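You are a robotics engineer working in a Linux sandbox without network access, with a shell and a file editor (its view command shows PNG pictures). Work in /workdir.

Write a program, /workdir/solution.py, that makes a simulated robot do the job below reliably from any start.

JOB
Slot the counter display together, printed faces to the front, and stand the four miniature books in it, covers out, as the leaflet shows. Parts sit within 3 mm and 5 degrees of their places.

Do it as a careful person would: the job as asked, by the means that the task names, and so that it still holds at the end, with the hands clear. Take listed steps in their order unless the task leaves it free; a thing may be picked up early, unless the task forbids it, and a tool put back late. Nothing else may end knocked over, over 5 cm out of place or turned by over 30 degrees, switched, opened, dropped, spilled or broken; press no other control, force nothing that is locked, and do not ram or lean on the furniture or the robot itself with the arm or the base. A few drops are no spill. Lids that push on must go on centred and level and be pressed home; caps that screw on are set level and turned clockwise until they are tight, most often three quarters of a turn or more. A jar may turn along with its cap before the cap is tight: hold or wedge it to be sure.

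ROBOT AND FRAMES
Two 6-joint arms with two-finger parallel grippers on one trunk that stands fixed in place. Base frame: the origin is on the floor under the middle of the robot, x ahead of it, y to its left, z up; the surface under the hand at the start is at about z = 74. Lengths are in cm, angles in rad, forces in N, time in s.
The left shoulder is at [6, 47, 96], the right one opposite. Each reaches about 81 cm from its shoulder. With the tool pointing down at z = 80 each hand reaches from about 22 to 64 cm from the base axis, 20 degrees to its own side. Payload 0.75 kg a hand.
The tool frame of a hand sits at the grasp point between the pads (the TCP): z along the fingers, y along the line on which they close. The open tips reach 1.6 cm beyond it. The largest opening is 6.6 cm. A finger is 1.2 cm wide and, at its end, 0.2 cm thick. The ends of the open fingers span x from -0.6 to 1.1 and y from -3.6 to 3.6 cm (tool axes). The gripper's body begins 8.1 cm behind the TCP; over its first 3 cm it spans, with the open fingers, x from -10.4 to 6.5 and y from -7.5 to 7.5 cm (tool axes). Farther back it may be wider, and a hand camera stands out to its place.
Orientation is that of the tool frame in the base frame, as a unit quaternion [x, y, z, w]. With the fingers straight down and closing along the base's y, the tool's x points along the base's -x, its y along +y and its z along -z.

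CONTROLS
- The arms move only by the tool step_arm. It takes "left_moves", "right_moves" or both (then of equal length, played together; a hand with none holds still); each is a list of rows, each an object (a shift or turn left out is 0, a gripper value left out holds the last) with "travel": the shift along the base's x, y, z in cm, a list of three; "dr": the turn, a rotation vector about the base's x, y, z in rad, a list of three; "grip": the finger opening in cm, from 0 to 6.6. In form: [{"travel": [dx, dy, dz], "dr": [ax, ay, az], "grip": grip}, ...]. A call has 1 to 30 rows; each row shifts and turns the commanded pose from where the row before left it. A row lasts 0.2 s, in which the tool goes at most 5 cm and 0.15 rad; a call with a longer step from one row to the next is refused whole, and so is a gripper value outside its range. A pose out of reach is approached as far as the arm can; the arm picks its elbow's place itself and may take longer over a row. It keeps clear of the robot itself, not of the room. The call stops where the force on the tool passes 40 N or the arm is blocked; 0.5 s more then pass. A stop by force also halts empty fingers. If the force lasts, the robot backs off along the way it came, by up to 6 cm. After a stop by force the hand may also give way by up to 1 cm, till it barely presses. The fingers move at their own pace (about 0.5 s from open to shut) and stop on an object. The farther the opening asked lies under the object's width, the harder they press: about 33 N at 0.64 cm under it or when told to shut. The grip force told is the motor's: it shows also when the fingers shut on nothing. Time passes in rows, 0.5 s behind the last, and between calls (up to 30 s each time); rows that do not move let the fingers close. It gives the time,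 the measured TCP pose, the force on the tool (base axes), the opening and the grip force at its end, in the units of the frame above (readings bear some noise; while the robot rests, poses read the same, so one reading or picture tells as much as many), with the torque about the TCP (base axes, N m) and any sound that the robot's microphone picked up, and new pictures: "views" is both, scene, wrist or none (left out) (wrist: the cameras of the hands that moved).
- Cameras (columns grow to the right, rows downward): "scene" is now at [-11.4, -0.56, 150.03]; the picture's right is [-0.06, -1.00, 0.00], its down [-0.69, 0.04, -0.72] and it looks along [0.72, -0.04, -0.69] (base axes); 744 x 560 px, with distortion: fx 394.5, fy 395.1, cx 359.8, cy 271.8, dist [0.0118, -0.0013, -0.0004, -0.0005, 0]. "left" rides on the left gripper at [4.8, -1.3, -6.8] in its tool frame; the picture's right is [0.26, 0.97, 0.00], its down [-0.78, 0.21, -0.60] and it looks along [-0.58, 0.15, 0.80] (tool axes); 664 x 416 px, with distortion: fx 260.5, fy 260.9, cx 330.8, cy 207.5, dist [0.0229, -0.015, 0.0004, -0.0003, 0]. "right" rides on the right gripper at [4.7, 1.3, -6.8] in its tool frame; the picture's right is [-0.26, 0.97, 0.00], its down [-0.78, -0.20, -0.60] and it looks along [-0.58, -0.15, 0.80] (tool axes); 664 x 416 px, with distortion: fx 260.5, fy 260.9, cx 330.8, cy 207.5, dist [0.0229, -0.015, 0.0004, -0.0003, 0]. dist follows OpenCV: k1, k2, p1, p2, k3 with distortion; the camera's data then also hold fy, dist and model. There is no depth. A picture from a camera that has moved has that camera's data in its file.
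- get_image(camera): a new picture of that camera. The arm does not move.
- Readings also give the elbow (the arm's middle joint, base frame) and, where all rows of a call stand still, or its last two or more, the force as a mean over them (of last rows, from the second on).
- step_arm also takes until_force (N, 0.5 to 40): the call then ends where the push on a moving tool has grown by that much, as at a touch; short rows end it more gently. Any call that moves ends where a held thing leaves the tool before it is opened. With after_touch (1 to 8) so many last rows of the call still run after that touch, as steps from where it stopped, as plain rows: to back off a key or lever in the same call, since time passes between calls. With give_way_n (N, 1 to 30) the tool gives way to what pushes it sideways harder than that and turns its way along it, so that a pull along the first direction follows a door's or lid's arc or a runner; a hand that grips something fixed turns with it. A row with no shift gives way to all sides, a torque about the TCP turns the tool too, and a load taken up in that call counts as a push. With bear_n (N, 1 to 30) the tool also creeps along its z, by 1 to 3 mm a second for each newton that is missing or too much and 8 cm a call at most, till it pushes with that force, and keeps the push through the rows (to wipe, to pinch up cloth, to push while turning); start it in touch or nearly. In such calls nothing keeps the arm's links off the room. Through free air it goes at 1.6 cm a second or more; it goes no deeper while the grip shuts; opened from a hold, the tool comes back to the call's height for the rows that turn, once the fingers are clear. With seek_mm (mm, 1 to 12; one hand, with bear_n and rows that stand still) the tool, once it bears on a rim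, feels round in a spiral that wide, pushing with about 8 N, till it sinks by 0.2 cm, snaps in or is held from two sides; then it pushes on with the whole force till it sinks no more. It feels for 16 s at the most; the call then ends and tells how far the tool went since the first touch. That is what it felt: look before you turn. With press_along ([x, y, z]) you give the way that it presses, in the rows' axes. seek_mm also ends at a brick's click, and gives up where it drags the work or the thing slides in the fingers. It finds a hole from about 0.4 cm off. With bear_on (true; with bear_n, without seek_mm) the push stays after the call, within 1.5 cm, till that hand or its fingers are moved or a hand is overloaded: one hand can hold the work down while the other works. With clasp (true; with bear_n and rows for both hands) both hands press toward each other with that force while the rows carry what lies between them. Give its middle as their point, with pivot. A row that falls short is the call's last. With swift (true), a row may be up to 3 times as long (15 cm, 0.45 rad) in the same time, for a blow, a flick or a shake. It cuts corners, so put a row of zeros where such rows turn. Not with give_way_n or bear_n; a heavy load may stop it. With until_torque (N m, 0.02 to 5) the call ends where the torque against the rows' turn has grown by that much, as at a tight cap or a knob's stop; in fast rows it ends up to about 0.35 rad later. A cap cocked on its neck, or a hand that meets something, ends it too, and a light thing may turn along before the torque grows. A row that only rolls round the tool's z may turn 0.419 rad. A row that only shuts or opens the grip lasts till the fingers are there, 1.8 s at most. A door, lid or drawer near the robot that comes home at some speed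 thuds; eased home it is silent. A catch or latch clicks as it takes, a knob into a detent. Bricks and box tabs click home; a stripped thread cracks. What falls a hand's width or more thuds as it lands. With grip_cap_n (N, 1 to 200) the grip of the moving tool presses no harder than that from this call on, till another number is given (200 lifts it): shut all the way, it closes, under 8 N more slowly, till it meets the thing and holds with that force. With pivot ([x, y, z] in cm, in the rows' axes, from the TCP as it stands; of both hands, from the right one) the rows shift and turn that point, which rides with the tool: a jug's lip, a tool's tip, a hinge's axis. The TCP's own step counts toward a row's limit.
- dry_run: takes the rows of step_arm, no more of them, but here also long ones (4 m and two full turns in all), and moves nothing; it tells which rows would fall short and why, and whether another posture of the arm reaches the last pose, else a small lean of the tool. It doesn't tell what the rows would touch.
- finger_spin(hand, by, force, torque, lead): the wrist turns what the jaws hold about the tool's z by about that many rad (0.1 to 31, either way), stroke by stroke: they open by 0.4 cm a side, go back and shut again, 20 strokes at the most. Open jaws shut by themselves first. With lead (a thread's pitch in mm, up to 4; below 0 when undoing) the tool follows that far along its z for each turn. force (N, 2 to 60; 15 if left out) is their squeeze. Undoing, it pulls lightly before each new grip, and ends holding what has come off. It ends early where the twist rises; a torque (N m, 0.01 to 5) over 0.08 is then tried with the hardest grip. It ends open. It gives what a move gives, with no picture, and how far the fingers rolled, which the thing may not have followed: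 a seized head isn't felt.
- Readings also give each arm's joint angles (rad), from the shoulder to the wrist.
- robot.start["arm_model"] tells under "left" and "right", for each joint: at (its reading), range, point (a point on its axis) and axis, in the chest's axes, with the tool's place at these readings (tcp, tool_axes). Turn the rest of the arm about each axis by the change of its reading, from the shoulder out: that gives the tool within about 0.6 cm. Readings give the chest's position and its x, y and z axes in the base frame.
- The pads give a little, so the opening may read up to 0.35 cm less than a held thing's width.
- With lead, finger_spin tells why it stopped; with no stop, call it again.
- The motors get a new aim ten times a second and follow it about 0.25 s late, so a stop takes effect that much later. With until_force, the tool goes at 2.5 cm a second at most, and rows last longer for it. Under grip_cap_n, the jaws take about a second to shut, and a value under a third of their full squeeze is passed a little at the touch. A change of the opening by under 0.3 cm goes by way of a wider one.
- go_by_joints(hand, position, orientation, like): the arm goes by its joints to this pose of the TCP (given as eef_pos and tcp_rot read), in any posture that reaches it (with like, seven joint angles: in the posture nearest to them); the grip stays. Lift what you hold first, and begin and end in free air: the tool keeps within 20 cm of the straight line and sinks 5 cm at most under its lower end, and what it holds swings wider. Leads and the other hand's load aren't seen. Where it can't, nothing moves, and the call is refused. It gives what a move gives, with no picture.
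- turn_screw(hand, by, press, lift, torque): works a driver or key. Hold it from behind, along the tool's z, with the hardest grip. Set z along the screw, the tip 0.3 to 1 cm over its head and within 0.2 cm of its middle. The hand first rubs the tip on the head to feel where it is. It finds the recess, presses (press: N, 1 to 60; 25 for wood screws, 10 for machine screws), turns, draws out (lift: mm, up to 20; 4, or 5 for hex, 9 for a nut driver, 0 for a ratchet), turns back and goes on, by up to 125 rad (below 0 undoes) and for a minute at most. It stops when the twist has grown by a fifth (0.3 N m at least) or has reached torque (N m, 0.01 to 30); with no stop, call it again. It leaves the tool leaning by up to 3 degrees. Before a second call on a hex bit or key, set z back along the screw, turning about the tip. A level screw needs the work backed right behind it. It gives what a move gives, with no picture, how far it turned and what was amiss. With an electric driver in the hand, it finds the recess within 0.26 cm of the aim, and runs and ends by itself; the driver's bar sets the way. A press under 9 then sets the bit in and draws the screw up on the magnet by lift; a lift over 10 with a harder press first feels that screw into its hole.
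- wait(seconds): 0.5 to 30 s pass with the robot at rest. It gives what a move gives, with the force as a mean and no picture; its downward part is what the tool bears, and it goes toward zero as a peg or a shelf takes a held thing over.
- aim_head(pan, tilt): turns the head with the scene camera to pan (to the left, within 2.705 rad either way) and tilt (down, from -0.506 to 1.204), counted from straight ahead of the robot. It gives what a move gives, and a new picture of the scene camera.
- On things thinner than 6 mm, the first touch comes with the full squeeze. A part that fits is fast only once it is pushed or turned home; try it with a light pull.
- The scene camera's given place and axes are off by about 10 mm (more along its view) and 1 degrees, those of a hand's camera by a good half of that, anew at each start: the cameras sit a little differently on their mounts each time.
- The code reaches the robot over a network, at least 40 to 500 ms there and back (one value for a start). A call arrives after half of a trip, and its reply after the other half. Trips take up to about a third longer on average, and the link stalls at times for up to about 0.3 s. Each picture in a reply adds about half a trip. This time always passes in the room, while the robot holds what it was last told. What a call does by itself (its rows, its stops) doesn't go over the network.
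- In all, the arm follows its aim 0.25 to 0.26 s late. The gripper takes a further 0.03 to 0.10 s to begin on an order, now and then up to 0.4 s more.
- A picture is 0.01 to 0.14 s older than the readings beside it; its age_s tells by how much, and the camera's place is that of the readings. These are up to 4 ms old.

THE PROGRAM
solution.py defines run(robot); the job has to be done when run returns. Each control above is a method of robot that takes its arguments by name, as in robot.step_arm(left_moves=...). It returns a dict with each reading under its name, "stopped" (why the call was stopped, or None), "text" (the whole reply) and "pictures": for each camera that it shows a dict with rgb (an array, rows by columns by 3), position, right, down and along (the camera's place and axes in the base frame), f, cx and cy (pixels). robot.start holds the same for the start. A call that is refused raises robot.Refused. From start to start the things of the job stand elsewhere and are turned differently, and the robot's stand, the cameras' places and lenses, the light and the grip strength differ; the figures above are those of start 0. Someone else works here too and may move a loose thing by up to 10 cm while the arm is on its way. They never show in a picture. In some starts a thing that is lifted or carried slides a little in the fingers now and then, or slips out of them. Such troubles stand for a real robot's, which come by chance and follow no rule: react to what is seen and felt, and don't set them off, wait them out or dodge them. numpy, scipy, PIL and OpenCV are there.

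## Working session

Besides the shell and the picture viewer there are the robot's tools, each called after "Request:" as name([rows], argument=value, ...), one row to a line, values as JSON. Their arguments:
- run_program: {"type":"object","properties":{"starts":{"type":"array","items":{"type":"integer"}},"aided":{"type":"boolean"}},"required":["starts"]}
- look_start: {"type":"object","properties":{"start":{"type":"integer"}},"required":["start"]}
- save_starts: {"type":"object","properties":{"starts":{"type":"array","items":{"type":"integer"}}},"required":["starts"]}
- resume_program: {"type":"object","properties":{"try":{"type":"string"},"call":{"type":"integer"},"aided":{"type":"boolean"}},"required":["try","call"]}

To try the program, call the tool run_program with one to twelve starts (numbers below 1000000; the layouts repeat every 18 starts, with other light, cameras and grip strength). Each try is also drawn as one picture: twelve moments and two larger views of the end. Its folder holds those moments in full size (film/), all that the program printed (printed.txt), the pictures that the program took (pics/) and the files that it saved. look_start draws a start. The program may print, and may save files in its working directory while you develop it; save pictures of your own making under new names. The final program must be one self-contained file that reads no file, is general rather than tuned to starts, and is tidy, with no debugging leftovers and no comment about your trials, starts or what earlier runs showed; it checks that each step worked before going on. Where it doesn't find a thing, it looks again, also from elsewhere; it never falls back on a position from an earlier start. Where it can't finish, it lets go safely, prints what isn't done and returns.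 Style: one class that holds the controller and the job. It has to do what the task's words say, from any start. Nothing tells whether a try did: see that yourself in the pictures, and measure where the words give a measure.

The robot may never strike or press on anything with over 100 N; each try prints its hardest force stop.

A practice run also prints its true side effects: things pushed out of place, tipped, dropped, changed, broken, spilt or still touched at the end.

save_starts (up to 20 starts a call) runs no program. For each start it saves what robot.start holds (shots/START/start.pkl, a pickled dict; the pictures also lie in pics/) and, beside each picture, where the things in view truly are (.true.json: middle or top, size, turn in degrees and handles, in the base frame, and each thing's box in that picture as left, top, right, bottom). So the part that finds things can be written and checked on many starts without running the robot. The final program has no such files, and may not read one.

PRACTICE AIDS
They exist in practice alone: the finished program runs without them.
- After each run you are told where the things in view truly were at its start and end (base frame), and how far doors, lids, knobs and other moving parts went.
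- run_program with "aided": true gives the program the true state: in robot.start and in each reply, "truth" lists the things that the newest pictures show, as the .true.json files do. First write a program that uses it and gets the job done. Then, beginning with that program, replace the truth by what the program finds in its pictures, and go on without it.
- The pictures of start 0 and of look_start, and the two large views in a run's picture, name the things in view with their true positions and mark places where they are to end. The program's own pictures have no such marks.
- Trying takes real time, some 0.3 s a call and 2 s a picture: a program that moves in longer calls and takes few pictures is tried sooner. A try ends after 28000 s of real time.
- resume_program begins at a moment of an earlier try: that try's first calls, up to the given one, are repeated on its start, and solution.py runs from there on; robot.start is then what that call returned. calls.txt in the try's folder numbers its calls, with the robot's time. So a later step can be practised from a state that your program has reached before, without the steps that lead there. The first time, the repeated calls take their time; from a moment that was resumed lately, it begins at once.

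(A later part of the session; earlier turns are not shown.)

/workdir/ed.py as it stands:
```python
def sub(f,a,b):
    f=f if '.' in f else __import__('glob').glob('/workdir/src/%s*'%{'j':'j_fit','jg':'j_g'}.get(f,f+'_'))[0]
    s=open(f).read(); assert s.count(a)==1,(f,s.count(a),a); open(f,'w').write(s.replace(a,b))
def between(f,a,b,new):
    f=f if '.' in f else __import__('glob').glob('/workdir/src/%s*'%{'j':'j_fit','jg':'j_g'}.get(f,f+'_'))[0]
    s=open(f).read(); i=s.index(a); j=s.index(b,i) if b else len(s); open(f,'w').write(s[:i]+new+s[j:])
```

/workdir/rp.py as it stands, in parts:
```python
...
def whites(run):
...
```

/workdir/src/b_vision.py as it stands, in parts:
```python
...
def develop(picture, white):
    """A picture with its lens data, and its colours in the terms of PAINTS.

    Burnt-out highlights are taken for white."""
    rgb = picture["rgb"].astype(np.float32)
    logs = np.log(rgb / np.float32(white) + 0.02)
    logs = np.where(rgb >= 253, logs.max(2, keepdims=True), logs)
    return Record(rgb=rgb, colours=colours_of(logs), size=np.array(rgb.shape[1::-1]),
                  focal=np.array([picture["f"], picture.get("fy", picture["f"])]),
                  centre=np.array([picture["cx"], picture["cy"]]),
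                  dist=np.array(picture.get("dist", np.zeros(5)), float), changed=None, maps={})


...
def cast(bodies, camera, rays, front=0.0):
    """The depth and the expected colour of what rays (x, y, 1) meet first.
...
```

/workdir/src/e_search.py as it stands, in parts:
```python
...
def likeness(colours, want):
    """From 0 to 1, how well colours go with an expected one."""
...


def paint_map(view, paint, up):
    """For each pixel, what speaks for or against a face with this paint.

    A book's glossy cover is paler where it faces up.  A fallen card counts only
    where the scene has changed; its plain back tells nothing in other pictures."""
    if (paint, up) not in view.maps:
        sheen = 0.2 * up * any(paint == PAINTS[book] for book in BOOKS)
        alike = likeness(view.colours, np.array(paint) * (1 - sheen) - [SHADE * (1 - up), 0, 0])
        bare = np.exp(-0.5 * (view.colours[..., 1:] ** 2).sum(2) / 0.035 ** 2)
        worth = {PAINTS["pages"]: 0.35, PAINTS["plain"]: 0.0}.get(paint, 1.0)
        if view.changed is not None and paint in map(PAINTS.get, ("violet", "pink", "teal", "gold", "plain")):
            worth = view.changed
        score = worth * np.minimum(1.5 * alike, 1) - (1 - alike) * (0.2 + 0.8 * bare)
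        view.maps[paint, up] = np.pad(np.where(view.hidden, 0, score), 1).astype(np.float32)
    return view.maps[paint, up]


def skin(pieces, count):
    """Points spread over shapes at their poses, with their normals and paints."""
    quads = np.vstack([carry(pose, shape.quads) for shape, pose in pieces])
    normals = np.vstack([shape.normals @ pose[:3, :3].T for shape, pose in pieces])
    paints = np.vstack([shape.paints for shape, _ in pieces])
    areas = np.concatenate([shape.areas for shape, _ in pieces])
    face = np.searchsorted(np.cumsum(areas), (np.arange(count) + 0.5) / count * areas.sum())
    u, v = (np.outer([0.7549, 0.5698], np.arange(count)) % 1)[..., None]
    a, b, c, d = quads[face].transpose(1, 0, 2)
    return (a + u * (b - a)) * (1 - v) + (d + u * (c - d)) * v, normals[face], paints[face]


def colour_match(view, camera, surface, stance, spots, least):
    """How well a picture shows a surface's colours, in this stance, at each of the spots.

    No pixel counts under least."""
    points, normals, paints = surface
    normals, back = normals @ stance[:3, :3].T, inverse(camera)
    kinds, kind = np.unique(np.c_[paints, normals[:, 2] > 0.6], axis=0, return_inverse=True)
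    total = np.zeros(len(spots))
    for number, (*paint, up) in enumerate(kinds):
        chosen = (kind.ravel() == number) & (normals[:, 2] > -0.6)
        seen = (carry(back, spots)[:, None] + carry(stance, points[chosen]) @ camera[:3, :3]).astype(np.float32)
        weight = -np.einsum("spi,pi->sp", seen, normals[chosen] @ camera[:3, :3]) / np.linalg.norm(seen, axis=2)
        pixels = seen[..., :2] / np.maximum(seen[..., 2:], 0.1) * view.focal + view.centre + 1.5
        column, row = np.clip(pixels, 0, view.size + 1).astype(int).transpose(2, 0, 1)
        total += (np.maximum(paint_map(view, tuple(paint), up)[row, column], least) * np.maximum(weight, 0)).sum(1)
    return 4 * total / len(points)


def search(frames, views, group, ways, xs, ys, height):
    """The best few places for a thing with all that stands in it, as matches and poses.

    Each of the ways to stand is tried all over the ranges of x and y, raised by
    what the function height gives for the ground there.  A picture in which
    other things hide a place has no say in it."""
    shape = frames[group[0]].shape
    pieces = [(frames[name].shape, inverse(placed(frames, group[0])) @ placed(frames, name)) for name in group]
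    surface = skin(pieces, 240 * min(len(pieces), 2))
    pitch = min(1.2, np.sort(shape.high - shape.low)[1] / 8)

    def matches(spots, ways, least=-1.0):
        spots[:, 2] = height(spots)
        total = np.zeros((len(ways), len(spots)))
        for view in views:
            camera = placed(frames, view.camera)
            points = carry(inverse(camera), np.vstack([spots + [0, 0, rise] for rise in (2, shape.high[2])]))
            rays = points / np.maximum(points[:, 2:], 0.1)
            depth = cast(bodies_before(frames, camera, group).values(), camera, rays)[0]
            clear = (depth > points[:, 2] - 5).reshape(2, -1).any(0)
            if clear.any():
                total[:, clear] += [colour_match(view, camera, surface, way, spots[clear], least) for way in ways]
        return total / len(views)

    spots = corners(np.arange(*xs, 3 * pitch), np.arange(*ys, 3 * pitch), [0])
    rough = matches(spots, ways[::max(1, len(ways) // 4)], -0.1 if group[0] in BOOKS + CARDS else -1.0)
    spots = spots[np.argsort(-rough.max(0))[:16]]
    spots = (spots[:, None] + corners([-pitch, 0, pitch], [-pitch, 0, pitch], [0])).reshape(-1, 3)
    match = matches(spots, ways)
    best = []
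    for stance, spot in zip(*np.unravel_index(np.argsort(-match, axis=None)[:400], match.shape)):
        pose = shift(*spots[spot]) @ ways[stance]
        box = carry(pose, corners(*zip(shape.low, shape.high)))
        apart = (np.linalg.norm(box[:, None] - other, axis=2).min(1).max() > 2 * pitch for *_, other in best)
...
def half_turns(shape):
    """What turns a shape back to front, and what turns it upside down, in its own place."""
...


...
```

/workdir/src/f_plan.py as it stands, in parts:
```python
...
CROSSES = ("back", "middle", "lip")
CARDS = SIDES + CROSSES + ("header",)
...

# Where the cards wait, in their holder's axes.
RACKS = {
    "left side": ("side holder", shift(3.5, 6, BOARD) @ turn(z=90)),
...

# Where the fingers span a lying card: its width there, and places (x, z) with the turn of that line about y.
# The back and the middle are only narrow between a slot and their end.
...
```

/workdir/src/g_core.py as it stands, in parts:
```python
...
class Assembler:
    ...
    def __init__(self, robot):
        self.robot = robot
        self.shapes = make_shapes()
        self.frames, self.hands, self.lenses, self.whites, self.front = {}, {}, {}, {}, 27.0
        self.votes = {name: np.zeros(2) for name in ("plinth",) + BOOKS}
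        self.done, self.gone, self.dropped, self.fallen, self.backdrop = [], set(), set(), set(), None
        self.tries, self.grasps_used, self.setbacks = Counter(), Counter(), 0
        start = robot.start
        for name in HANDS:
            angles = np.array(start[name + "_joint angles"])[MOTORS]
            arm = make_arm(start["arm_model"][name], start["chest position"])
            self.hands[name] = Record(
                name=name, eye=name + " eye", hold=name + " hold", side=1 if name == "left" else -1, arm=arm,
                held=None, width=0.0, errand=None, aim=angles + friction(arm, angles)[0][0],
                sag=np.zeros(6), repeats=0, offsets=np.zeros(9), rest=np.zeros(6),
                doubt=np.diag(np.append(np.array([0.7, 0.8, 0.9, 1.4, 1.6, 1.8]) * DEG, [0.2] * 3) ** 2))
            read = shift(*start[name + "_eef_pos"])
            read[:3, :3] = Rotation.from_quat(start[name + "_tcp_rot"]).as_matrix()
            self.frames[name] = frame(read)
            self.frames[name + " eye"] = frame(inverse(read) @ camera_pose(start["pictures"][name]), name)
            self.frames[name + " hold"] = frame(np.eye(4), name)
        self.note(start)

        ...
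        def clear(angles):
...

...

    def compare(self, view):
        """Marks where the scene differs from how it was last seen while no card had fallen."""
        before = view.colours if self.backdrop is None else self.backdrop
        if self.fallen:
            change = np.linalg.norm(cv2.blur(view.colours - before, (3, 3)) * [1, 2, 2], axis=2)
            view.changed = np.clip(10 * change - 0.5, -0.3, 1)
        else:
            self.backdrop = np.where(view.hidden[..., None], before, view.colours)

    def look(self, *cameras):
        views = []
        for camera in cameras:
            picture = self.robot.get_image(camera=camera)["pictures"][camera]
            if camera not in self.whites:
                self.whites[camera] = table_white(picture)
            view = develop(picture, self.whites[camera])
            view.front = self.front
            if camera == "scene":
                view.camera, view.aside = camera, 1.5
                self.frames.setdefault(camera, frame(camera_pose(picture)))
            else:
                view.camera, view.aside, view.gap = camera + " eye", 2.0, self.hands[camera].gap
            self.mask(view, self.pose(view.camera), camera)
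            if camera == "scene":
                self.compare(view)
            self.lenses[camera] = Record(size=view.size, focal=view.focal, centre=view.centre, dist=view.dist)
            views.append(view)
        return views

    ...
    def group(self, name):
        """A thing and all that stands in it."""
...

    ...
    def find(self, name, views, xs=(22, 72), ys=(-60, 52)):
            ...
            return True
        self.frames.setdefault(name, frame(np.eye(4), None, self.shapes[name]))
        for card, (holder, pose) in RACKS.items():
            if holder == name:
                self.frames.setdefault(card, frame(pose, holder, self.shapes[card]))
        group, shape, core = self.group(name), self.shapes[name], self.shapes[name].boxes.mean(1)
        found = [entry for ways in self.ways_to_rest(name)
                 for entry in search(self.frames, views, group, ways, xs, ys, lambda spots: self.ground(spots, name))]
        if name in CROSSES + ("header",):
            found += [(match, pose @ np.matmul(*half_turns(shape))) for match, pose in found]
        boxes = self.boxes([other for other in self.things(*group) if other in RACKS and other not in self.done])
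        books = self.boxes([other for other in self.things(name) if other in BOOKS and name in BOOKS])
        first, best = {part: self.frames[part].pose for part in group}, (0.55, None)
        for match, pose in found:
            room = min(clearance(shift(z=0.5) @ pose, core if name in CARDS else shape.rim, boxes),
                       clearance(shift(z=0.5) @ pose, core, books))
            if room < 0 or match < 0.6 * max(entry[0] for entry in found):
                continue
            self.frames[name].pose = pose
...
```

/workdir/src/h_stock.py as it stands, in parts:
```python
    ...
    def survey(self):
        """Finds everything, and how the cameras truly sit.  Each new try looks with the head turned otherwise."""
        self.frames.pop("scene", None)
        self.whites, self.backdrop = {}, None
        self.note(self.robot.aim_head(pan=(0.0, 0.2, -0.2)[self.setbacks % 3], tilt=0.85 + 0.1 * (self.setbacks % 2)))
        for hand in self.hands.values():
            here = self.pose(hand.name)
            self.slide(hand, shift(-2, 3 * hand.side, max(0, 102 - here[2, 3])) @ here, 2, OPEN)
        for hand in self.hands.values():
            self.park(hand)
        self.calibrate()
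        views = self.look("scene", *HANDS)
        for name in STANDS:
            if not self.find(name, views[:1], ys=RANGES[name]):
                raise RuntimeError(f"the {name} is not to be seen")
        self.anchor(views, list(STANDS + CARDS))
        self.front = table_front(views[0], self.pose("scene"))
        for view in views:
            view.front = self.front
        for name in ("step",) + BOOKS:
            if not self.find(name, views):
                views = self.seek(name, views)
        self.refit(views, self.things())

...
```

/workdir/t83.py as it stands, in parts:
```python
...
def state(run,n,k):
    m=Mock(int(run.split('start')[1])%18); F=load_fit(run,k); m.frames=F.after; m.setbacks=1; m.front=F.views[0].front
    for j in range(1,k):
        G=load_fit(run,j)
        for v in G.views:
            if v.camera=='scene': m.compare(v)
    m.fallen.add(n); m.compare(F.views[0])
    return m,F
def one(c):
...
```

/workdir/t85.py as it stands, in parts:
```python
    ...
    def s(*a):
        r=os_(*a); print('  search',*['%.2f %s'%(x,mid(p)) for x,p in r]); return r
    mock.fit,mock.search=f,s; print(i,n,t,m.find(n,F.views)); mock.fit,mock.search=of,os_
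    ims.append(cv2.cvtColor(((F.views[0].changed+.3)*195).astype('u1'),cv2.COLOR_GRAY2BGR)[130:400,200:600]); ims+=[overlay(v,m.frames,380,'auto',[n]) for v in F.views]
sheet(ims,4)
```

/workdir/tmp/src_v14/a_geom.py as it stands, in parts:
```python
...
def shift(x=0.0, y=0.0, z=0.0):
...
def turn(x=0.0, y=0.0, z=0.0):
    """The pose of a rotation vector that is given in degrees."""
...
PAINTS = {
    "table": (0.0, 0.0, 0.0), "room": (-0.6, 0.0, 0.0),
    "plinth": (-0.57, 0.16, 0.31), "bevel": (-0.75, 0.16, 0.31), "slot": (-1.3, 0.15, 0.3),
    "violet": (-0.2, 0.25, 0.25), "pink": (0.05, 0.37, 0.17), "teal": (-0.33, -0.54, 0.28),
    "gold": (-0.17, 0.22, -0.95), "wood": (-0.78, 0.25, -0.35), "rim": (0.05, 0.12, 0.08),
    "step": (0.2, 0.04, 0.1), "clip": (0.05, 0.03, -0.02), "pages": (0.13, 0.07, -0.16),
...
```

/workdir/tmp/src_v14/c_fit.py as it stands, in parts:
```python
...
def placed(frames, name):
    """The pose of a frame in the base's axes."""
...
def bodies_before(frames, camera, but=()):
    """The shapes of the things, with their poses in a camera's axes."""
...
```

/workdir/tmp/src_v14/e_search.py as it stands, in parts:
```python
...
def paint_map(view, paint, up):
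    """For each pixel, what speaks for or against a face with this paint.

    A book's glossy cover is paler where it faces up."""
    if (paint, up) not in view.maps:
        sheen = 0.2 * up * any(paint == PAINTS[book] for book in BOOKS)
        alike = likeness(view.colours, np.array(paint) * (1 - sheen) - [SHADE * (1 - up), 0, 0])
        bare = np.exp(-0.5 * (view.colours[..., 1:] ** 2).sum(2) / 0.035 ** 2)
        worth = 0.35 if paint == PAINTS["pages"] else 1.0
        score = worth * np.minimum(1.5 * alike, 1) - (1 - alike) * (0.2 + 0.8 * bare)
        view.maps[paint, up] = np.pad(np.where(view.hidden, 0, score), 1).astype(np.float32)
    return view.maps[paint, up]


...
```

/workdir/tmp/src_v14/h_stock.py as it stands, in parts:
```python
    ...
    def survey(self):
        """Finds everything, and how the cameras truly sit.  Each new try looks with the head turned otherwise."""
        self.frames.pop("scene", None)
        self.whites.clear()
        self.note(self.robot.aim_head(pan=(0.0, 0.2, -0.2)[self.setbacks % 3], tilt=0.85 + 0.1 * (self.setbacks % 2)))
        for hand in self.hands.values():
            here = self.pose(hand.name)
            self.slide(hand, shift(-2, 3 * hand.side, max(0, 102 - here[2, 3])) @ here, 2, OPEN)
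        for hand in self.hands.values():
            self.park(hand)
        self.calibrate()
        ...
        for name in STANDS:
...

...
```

View /workdir/tmp/a.png

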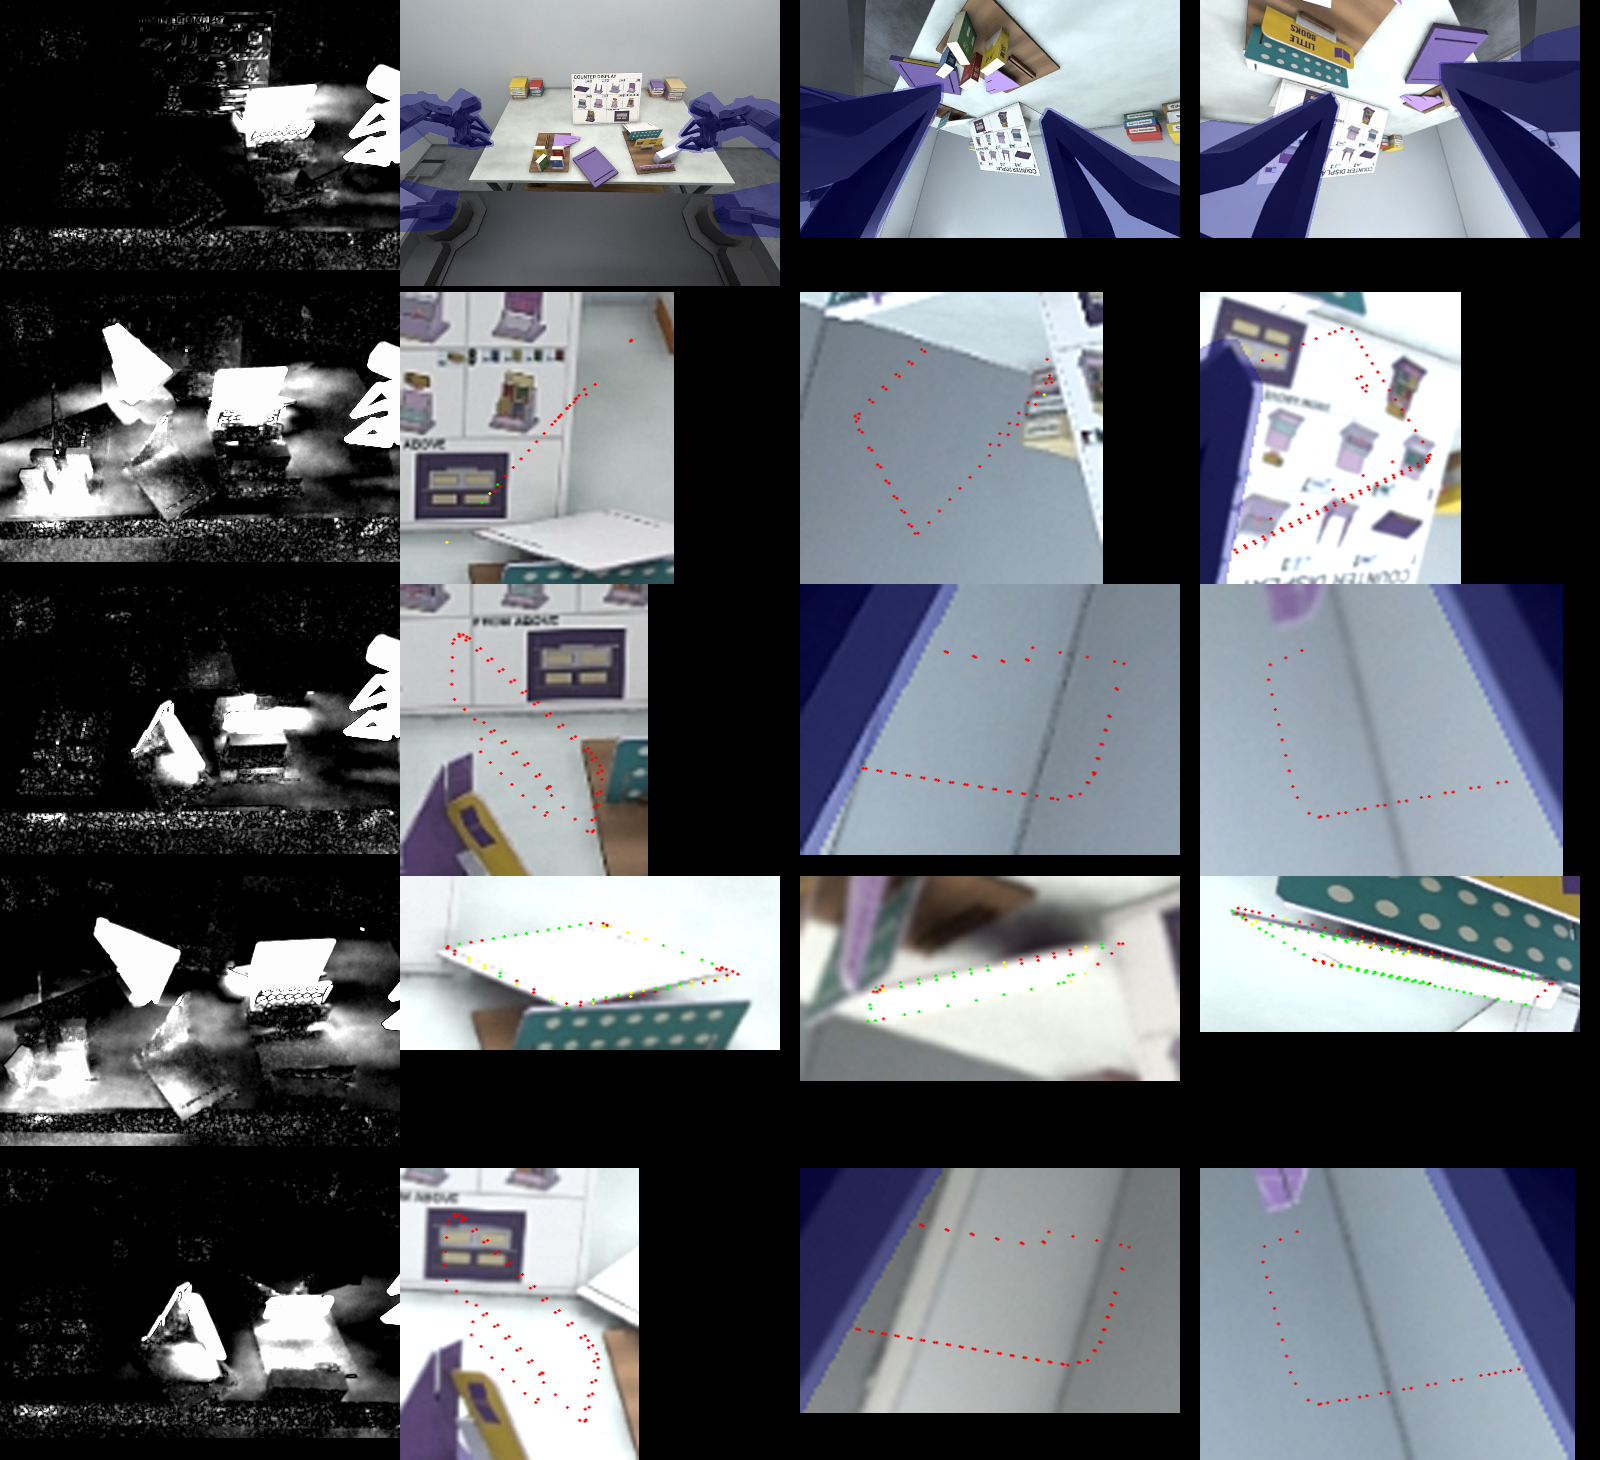

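```bash
cd /workdir && PYTHONPATH=. python3 - <<'E'
from ed import *
between('g','    def compare(self','    def look(','')
sub('g','''            if camera == "scene":
                self.compare(view)
''','')
sub('g','self.fallen, self.backdrop = [], set(), set(), set(), None','self.fallen = [], set(), set(), set()')
sub('h','        self.whites, self.backdrop = {}, None\n','        self.whites.clear()\n')
sub('b','changed=None','known=None')
sub('e','''  A fallen card counts only
    where the scene has changed; its plain back tells nothing in other pictures."""''','''  Where the
    view has the colours of the known things, what those explain does not count."""''')
between('e','        worth = {PAINTS["pages"]','        score = worth','''        worth = 0.35 if paint == PAINTS["pages"] else 1.0
        if view.known is not None:
            worth = 1 - np.minimum(1.3 * likeness(view.known * [0, 1, 1], np.multiply(paint, [0, 1, 1])), 1) ** 2
''')
sub('e','''def skin(pieces, count):''','''def with_known(frames, view, name):
    """A view together with the depths and colours that the things but for this one should give it."""
    camera, size = placed(frames, view.camera), tuple(view.size)
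    pixels = np.dstack(np.meshgrid(*(np.arange(1.5, length, 4) for length in size)))
    rays = np.c_[(pixels.reshape(-1, 2) - view.centre) / view.focal, np.ones(pixels.size // 2)]
    known = np.column_stack(cast(bodies_before(frames, camera, [name]).values(), camera, rays, view.front))
    known = cv2.resize(known.reshape(len(pixels), -1, 4).astype(np.float32), size)
    return Record(**{**vars(view), "depths": np.pad(known[..., 0], 1), "known": known[..., 1:], "maps": {}})


def skin(pieces, count):''')
sub('e','''        total += (np.maximum(paint_map''','''        if view.known is not None:
            weight *= view.depths[row, column] > seen[..., 2] - 2.5
        total += (np.maximum(paint_map''')
sub('e','''    pitch = min(1.2, np.sort(shape.high - shape.low)[1] / 8)
''','''    pitch = min(1.2, np.sort(shape.high - shape.low)[1] / 8)
    if group[0] in CARDS:
        views, pitch = [with_known(frames, view, group[0]) for view in views], max(pitch, 0.8)
''')
sub('e','ways[::max(1, len(ways) // 4)]','ways[::min(len(ways) // 4, 53)]')
sub('g','''        if name in CROSSES + ("header",):
            found += [(match, pose @ np.matmul(*half_turns(shape))) for match, pose in found]
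''','''        found += [(match, pose @ shift(*core[0]) @ turn(y=by) @ shift(*-core[0]))
                  for match, pose in found for by in LOOKALIKES.get(name, ())]
''')
sub('f','''# Where the fingers span a''','''# The turns in its own plane after which a card has much the same outline.
LOOKALIKES = {**dict.fromkeys(CROSSES + ("header",), (180,)), "back": (90, 180, 270)}

# Where the fingers span a''')
between('t83.py','    for j in range(1,k):','    return m,F','    m.fallen.add(n)\n')
sub('t85.py',"ims.append(cv2.cvtColor(((F.views[0].changed+.3)*195).astype('u1'),cv2.COLOR_GRAY2BGR)[130:400,200:600]); ","")
sub('t85.py',"380","250"); sub('t85.py',"ims,4","ims,6")
sub('t85.py',"for x,p in r]","for x,p in r[:2]]")
E
python3 t85.py 13 21 23 25 28
```

```text
  search 0.12 [ 8.5  2.2 -3.6] 0.12 [ 8.5  1.  -3.6]
  search 0.28 [ 8.5 28.6  3.4] 0.28 [ 8.5 27.4  3.4]
  search 0.08 [-11.9  50.2  -2.8] 0.06 [-11.9  50.2  -2.8]
  search 0.23 [ 8.5 20.2  7. ] 0.23 [ 6.1 20.2  7. ]
13 back ([61.5, -33.4, 77.8], -83.0, 64) False
  search 0.10 [10.  28.9 -5.8] 0.10 [10.  28.9 -5.8]
  search 0.30 [10.  26.5  1. ] 0.29 [10.  27.7  1. ]
  search -0.06 [-9.2  1.3 -5. ] -0.06 [-10.4   1.3  -5. ]
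  search 0.20 [10.  26.5  4.8] 0.18 [10.  28.9  4.8]
21 back ([60.0, -27.7, 80.0], -65.0, 63) False
  search 0.14 [-0.6 -1.3 -2.1] 0.13 [-3.6 -2.3 -2.1]
  search 0.17 [30.4  3.7 -7.6] 0.16 [30.4  3.7 -7.6]
  search 0.39 [30.4  3.7 -4.7] 0.39 [30.4  3.7 -4.7]
  search 0.01 [  5.4 -20.3  -6.8] 0.00 [  5.4 -19.3  -6.8]
  search 0.26 [-0.6  0.7  0.7] 0.24 [-0.6 -0.3  0.7]
   fit [-0.6  0.7  0.7] -> [0.1 0.3 0.2] [-0.58  0.03  0.81] 138 0.90
   fit [-0.6 -0.3  0.7] -> [0.1 0.3 0.2] [-0.58  0.03  0.81] 138 0.88
   fit [30.4  3.7 -4.7] -> [29.8  3.8 -5.5] [-0.01  0.64  0.77] 4 0.50
   fit [-0.6  0.7  0.7] -> [-0.7 -0.5  1.6] [ 0.6   0.01 -0.8 ] 111 0.57
   fit [-0.6 -0.3  0.7] -> [-0.1 -1.   1.4] [ 0.61 -0.09 -0.78] 115 0.41
23 header ([40.6, -6.7, 82.1], -139.0, 37) True
  search 0.11 [ 3.9 -4.2 -4.9] 0.10 [ 6.3 -3.  -4.9]
  search 0.14 [ 6.3 34.2  4.6] 0.13 [ 5.1 29.4  7.1]
  search -0.09 [-30.9  -3.   -4.9] -0.09 [-30.9  -3.   -4.9]
  search 0.11 [ 5.1 29.4  5.7] 0.11 [ 6.3 31.8  7.1]
   fit [ 3.9 -4.2 -4.9] -> [ 3.3 -3.  -4.3] [ 0.25  0.97 -0.06] 57 0.46
   fit [ 6.3 -1.8 -4.9] -> [ 5.8 -1.6 -6.1] [0.39 0.92 0.1 ] 38 0.50
   fit [ 3.9 -6.6 -4.9] -> [ 2.8 -5.1 -4.4] [0.33 0.94 0.06] 45 0.43
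25 back ([63.7, -29.4, 79.1], -64.0, 66) False
  search 0.08 [-4.2 -1.9 -2.9] 0.06 [-3.2 -0.9 -2.9]
  search 0.04 [ 1.8  4.1 -6.5] 0.04 [ 30.8 -11.9  -8.5]
  search 0.30 [0.8 1.1 1.4] 0.30 [-0.2  1.1  1. ]
  search -0.06 [ 13.8 -49.9  -8.5] -0.06 [ 16.8 -51.9  -8.5]
  search 0.23 [-1.2 -0.9 -0.1] 0.20 [-1.2  2.1 -0.1]
   fit [0.8 1.1 1.4] -> [0.4 0.1 0.1] [-0.74  0.06  0.67] 156 0.85
   fit [-1.2 -0.9 -0.1] -> [0.4 0.2 0.1] [-0.74  0.05  0.67] 151 0.83
   fit [-0.2  0.1  1.4] -> [0.3 0.1 0.1] [-0.74  0.06  0.67] 156 0.85
   fit [-1.2 -0.9 -0.1] -> [ 0.2 -0.2 -0.4] [-0.66  0.03  0.75] 158 0.48
   fit [-0.2  1.1  1.4] -> [ 0.3  0.2 -0. ] [-0.76  0.09  0.64] 154 0.46
   fit [0.8 1.1 1.4] -> [-0.9 -0.7  1.3] [ 0.74  0.05 -0.67] 127 0.48
   fit [-1.2 -0.9 -0.1] -> [-0.9 -0.7  1.3] [ 0.74  0.05 -0.67] 129 0.48
   fit [-0.2  0.1  1.4] -> [-0.9 -0.7  1.3] [ 0.74  0.05 -0.67] 128 0.48
28 header ([40.2, -9.1, 82.9], -142.0, 48) True
```

View /workdir/tmp/a.png

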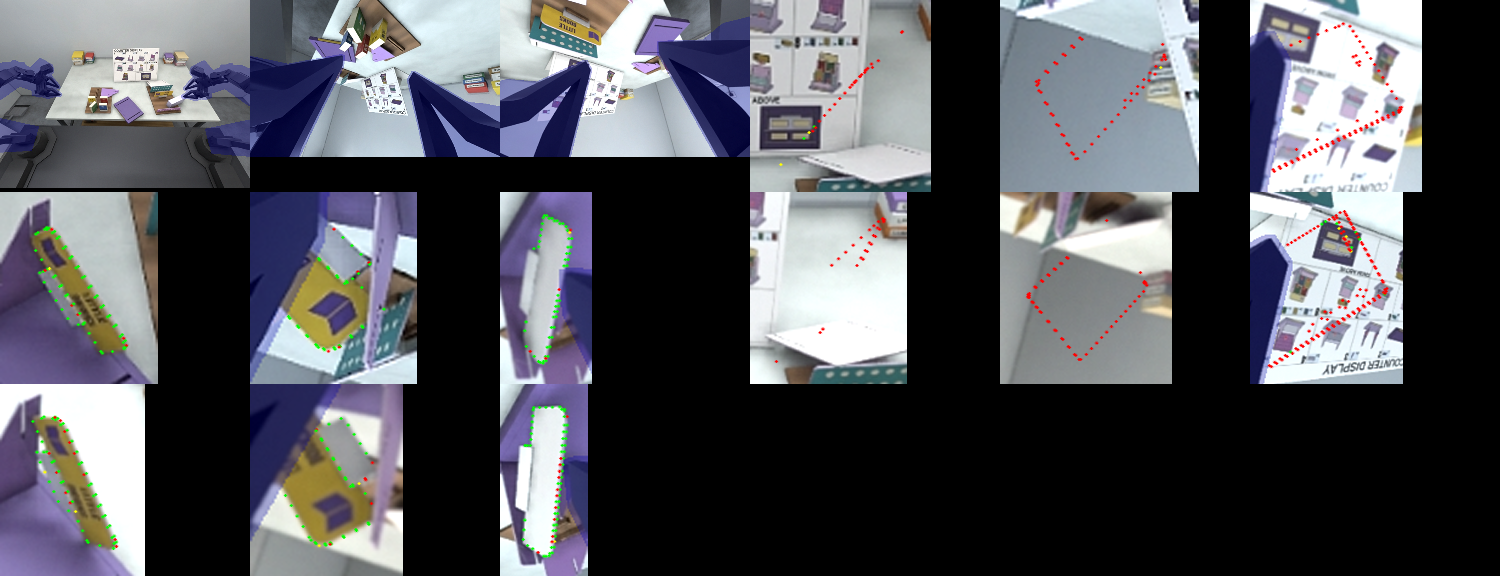

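```bash
cd /workdir; ls; wc -l src/*; cat src/j_gfallen.py
```

```text
an1.py
an2.py
an3.py
build.py
chk.py
d1.py
d2.py
d3.py
d4.py
d5.py
d6.py
d7.py
d8.py
dev.py
e1.py
e2.py
e3.py
e4.py
e5.py
ed.py
explib.py
fingcal.py
fn.sh
geo.py
harness.py
kin.py
lg
lg2
lint.py
m1.py
m2.py
m3.py
mk.sh
mock.py
p1.py
p2.py
p3.py
p4.py
p5.py
pics
rf.py
rf2.py
rp.py
runs
sheet.py
shots
slips.py
sm
solution.py
src
start0
t1.py
t10.py
t11.py
t12.py
t13.py
t14.py
t15.py
t16.py
t17.py
t18.py
t19.py
t2.py
t20.py
t21.py
t22.py
t23.py
t24.py
t25.py
t26.py
t27.py
t28.py
t29.py
t3.py
t30.py
t31.py
t32.py
t33.py
t34.py
t35.py
t36.py
t37.py
t38.py
t39.py
t4.py
t40.py
t41.py
t42.py
t43.py
t44.py
t45.py
t46.py
t47.py
t48.py
t49.py
t5.py
t50.py
t51.py
t52.py
t53.py
t54.py
t55.py
t56.py
t57.py
t58.py
t59.py
t6.py
t60.py
t61.py
t62.py
t63.py
t64.py
t65.py
t66.py
t67.py
t68.py
t69.py
t7.py
t70.py
t71.py
t72.py
t73.py
t74.py
t75.py
t76.py
t77.py
t78.py
t79.py
t8.py
t80.py
t81.py
t82.py
t83.py
t84.py
t85.py
t9.py
tmp
wrap1.py
   255 src/a_geom.py
   219 src/b_vision.py
   154 src/c_fit.py
   130 src/d_arm.py
   182 src/e_search.py
   205 src/f_plan.py
   505 src/g_core.py
   135 src/h_stock.py
   273 src/i_take.py
   223 src/j_fit.py
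    75 src/j_gfallen.py
    83 src/k_books.py
    67 src/l_job.py
     4 src/z_run.py
  2510 total

    # ------------------------------------------------------------ fallen cards

    def pick_up(self, name):
        """Lifts a fallen card by whatever part of it either hand gets at best."""
        pose, boxes, best = self.pose(name), self.boxes(self.things(name)), Record(cost=np.inf)
        kinds = ((shift(z=0.9) @ pose, waist_grasps(name, np.sign(pose[2, 1]))),
                 (pose, corner_grasps(name, self.shapes[name], (0, -15, 15))))
        for hand, (place, ways) in product(self.hands.values(), kinds):
            grips, gap = np.array([way[1] for way in ways]), self.span(name, ways[0][1])[1]
            for (cost, taking, carrying), strain in zip(ways, self.strain(hand, place @ grips, np.eye(4), gap, boxes)):
                cost += strain + self.staleness(name, taking)
                if cost < best.cost:
                    best = Record(cost=cost, taking=taking, carrying=carrying, hand=hand)
        self.take(best.hand, name, best)

    def meeting_costs(self, hand, places, grip):
        """What it costs a hand to have this grip on a card at each place.  It best points down and inward."""
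        tools, costs = places @ grip, np.full(len(places), 100.0)
        able = self.angles_for(hand, tools)[1] > 2
        if able.any():
            costs[able] = self.strain(hand, places[able], grip, OPEN, self.boxes(self.things()))
        return costs + 4 * (1 + tools[:, 1:3, 2] @ [0.7 * hand.side, 0.7])

    def plan_meeting(self, giver, ways):
        """Where a hand best holds its card out, and by which of these grasps the other one takes it."""
        taker, name, boxes = self.other(giver), giver.held, self.arm_boxes(giver)[:len(HAND_BOXES) + 2]
        held, places = inverse(self.pose(name)) @ self.pose(giver.name), meeting_places(self.setbacks)
        places = places[clearance(places, self.shapes[name].rim, self.boxes(self.things()) + BODY) > 3]
        places = places[self.meeting_costs(giver, places, held) < 100]
        giving, plans = self.meeting_costs(giver, places, held), []
        for cost, _, grip in ways:
            tools = [self.pose(name) @ grip @ shift(z=-back) for back in (0, APPROACH)]
            apart = clearance(tools, np.vstack([HAND_SKIN, finger_skin(2.2)]), boxes, 0).min()
            if cost < 100 and apart > 1.8:
                costs = cost + 4 - apart + giving + self.meeting_costs(taker, places, grip)
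                plans += [Record(cost=costs[number], taking=grip, carrying=grip, place=places[number])
                          for number in np.argsort(costs)[:5] if costs[number] < 100]
        for plan in sorted(plans, key=lambda plan: plan.cost):
            first, second = (self.angles_for(hand, plan.place @ grip)[0][0]
                             for hand, grip in ((giver, held), (taker, plan.taking)))
            if min(forearm_room(taker.arm, second, self.arm_boxes(giver, first)),
                   forearm_room(giver.arm, first, self.arm_boxes(taker, second))) > 3:
                return plan
        return None

    def pass_over(self, giver):
        """Passes a card to the other hand, and tells whether that now holds it as it has to go in."""
        taker, name, plan = self.other(giver), giver.held, None
        if not self.inspect(name, *HANDS, "scene"):
            raise RuntimeError(f"the {name} is not to be seen in the fingers")
        if taker is self.worker(name):
            seat, boxes = self.seat(name)[None] @ shift(z=DROPS.get(name, 0)), self.boxes(self.things())
            plan = self.plan_meeting(giver, [
                (cost + self.strain(taker, seat, grip, OPENINGS[name][1], boxes, [self.porch(name)])[0], grip, grip)
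                for cost, taking, grip in grasps(name, self.shapes[name]) if np.allclose(taking, grip)])
        ready = plan is not None
        plan = plan or self.plan_meeting(giver, corner_grasps(name, self.shapes[name]))
        if plan is None:
            raise RuntimeError(f"the {name} cannot be passed from hand to hand")
        self.travel(giver, self.tool_for(giver, plan.place))
        self.expect(name, *HANDS, "scene")
        self.take(taker, name, plan)
        return ready

    def retrieve(self, name):
        """Gets a card that has slipped out of the fingers back, unless it can be taken as it stands."""
        if self.mover(name) == name and self.grasp_for(name).cost > 100:
            self.pick_up(name)
        for _ in range(4):
            holders = [hand for hand in self.hands.values() if hand.held]
            if not holders or self.pass_over(holders[0]):
                self.fallen, self.setbacks = set(), min(self.setbacks, 1)
                return
        raise RuntimeError(f"the {name} cannot be taken by its top")
```

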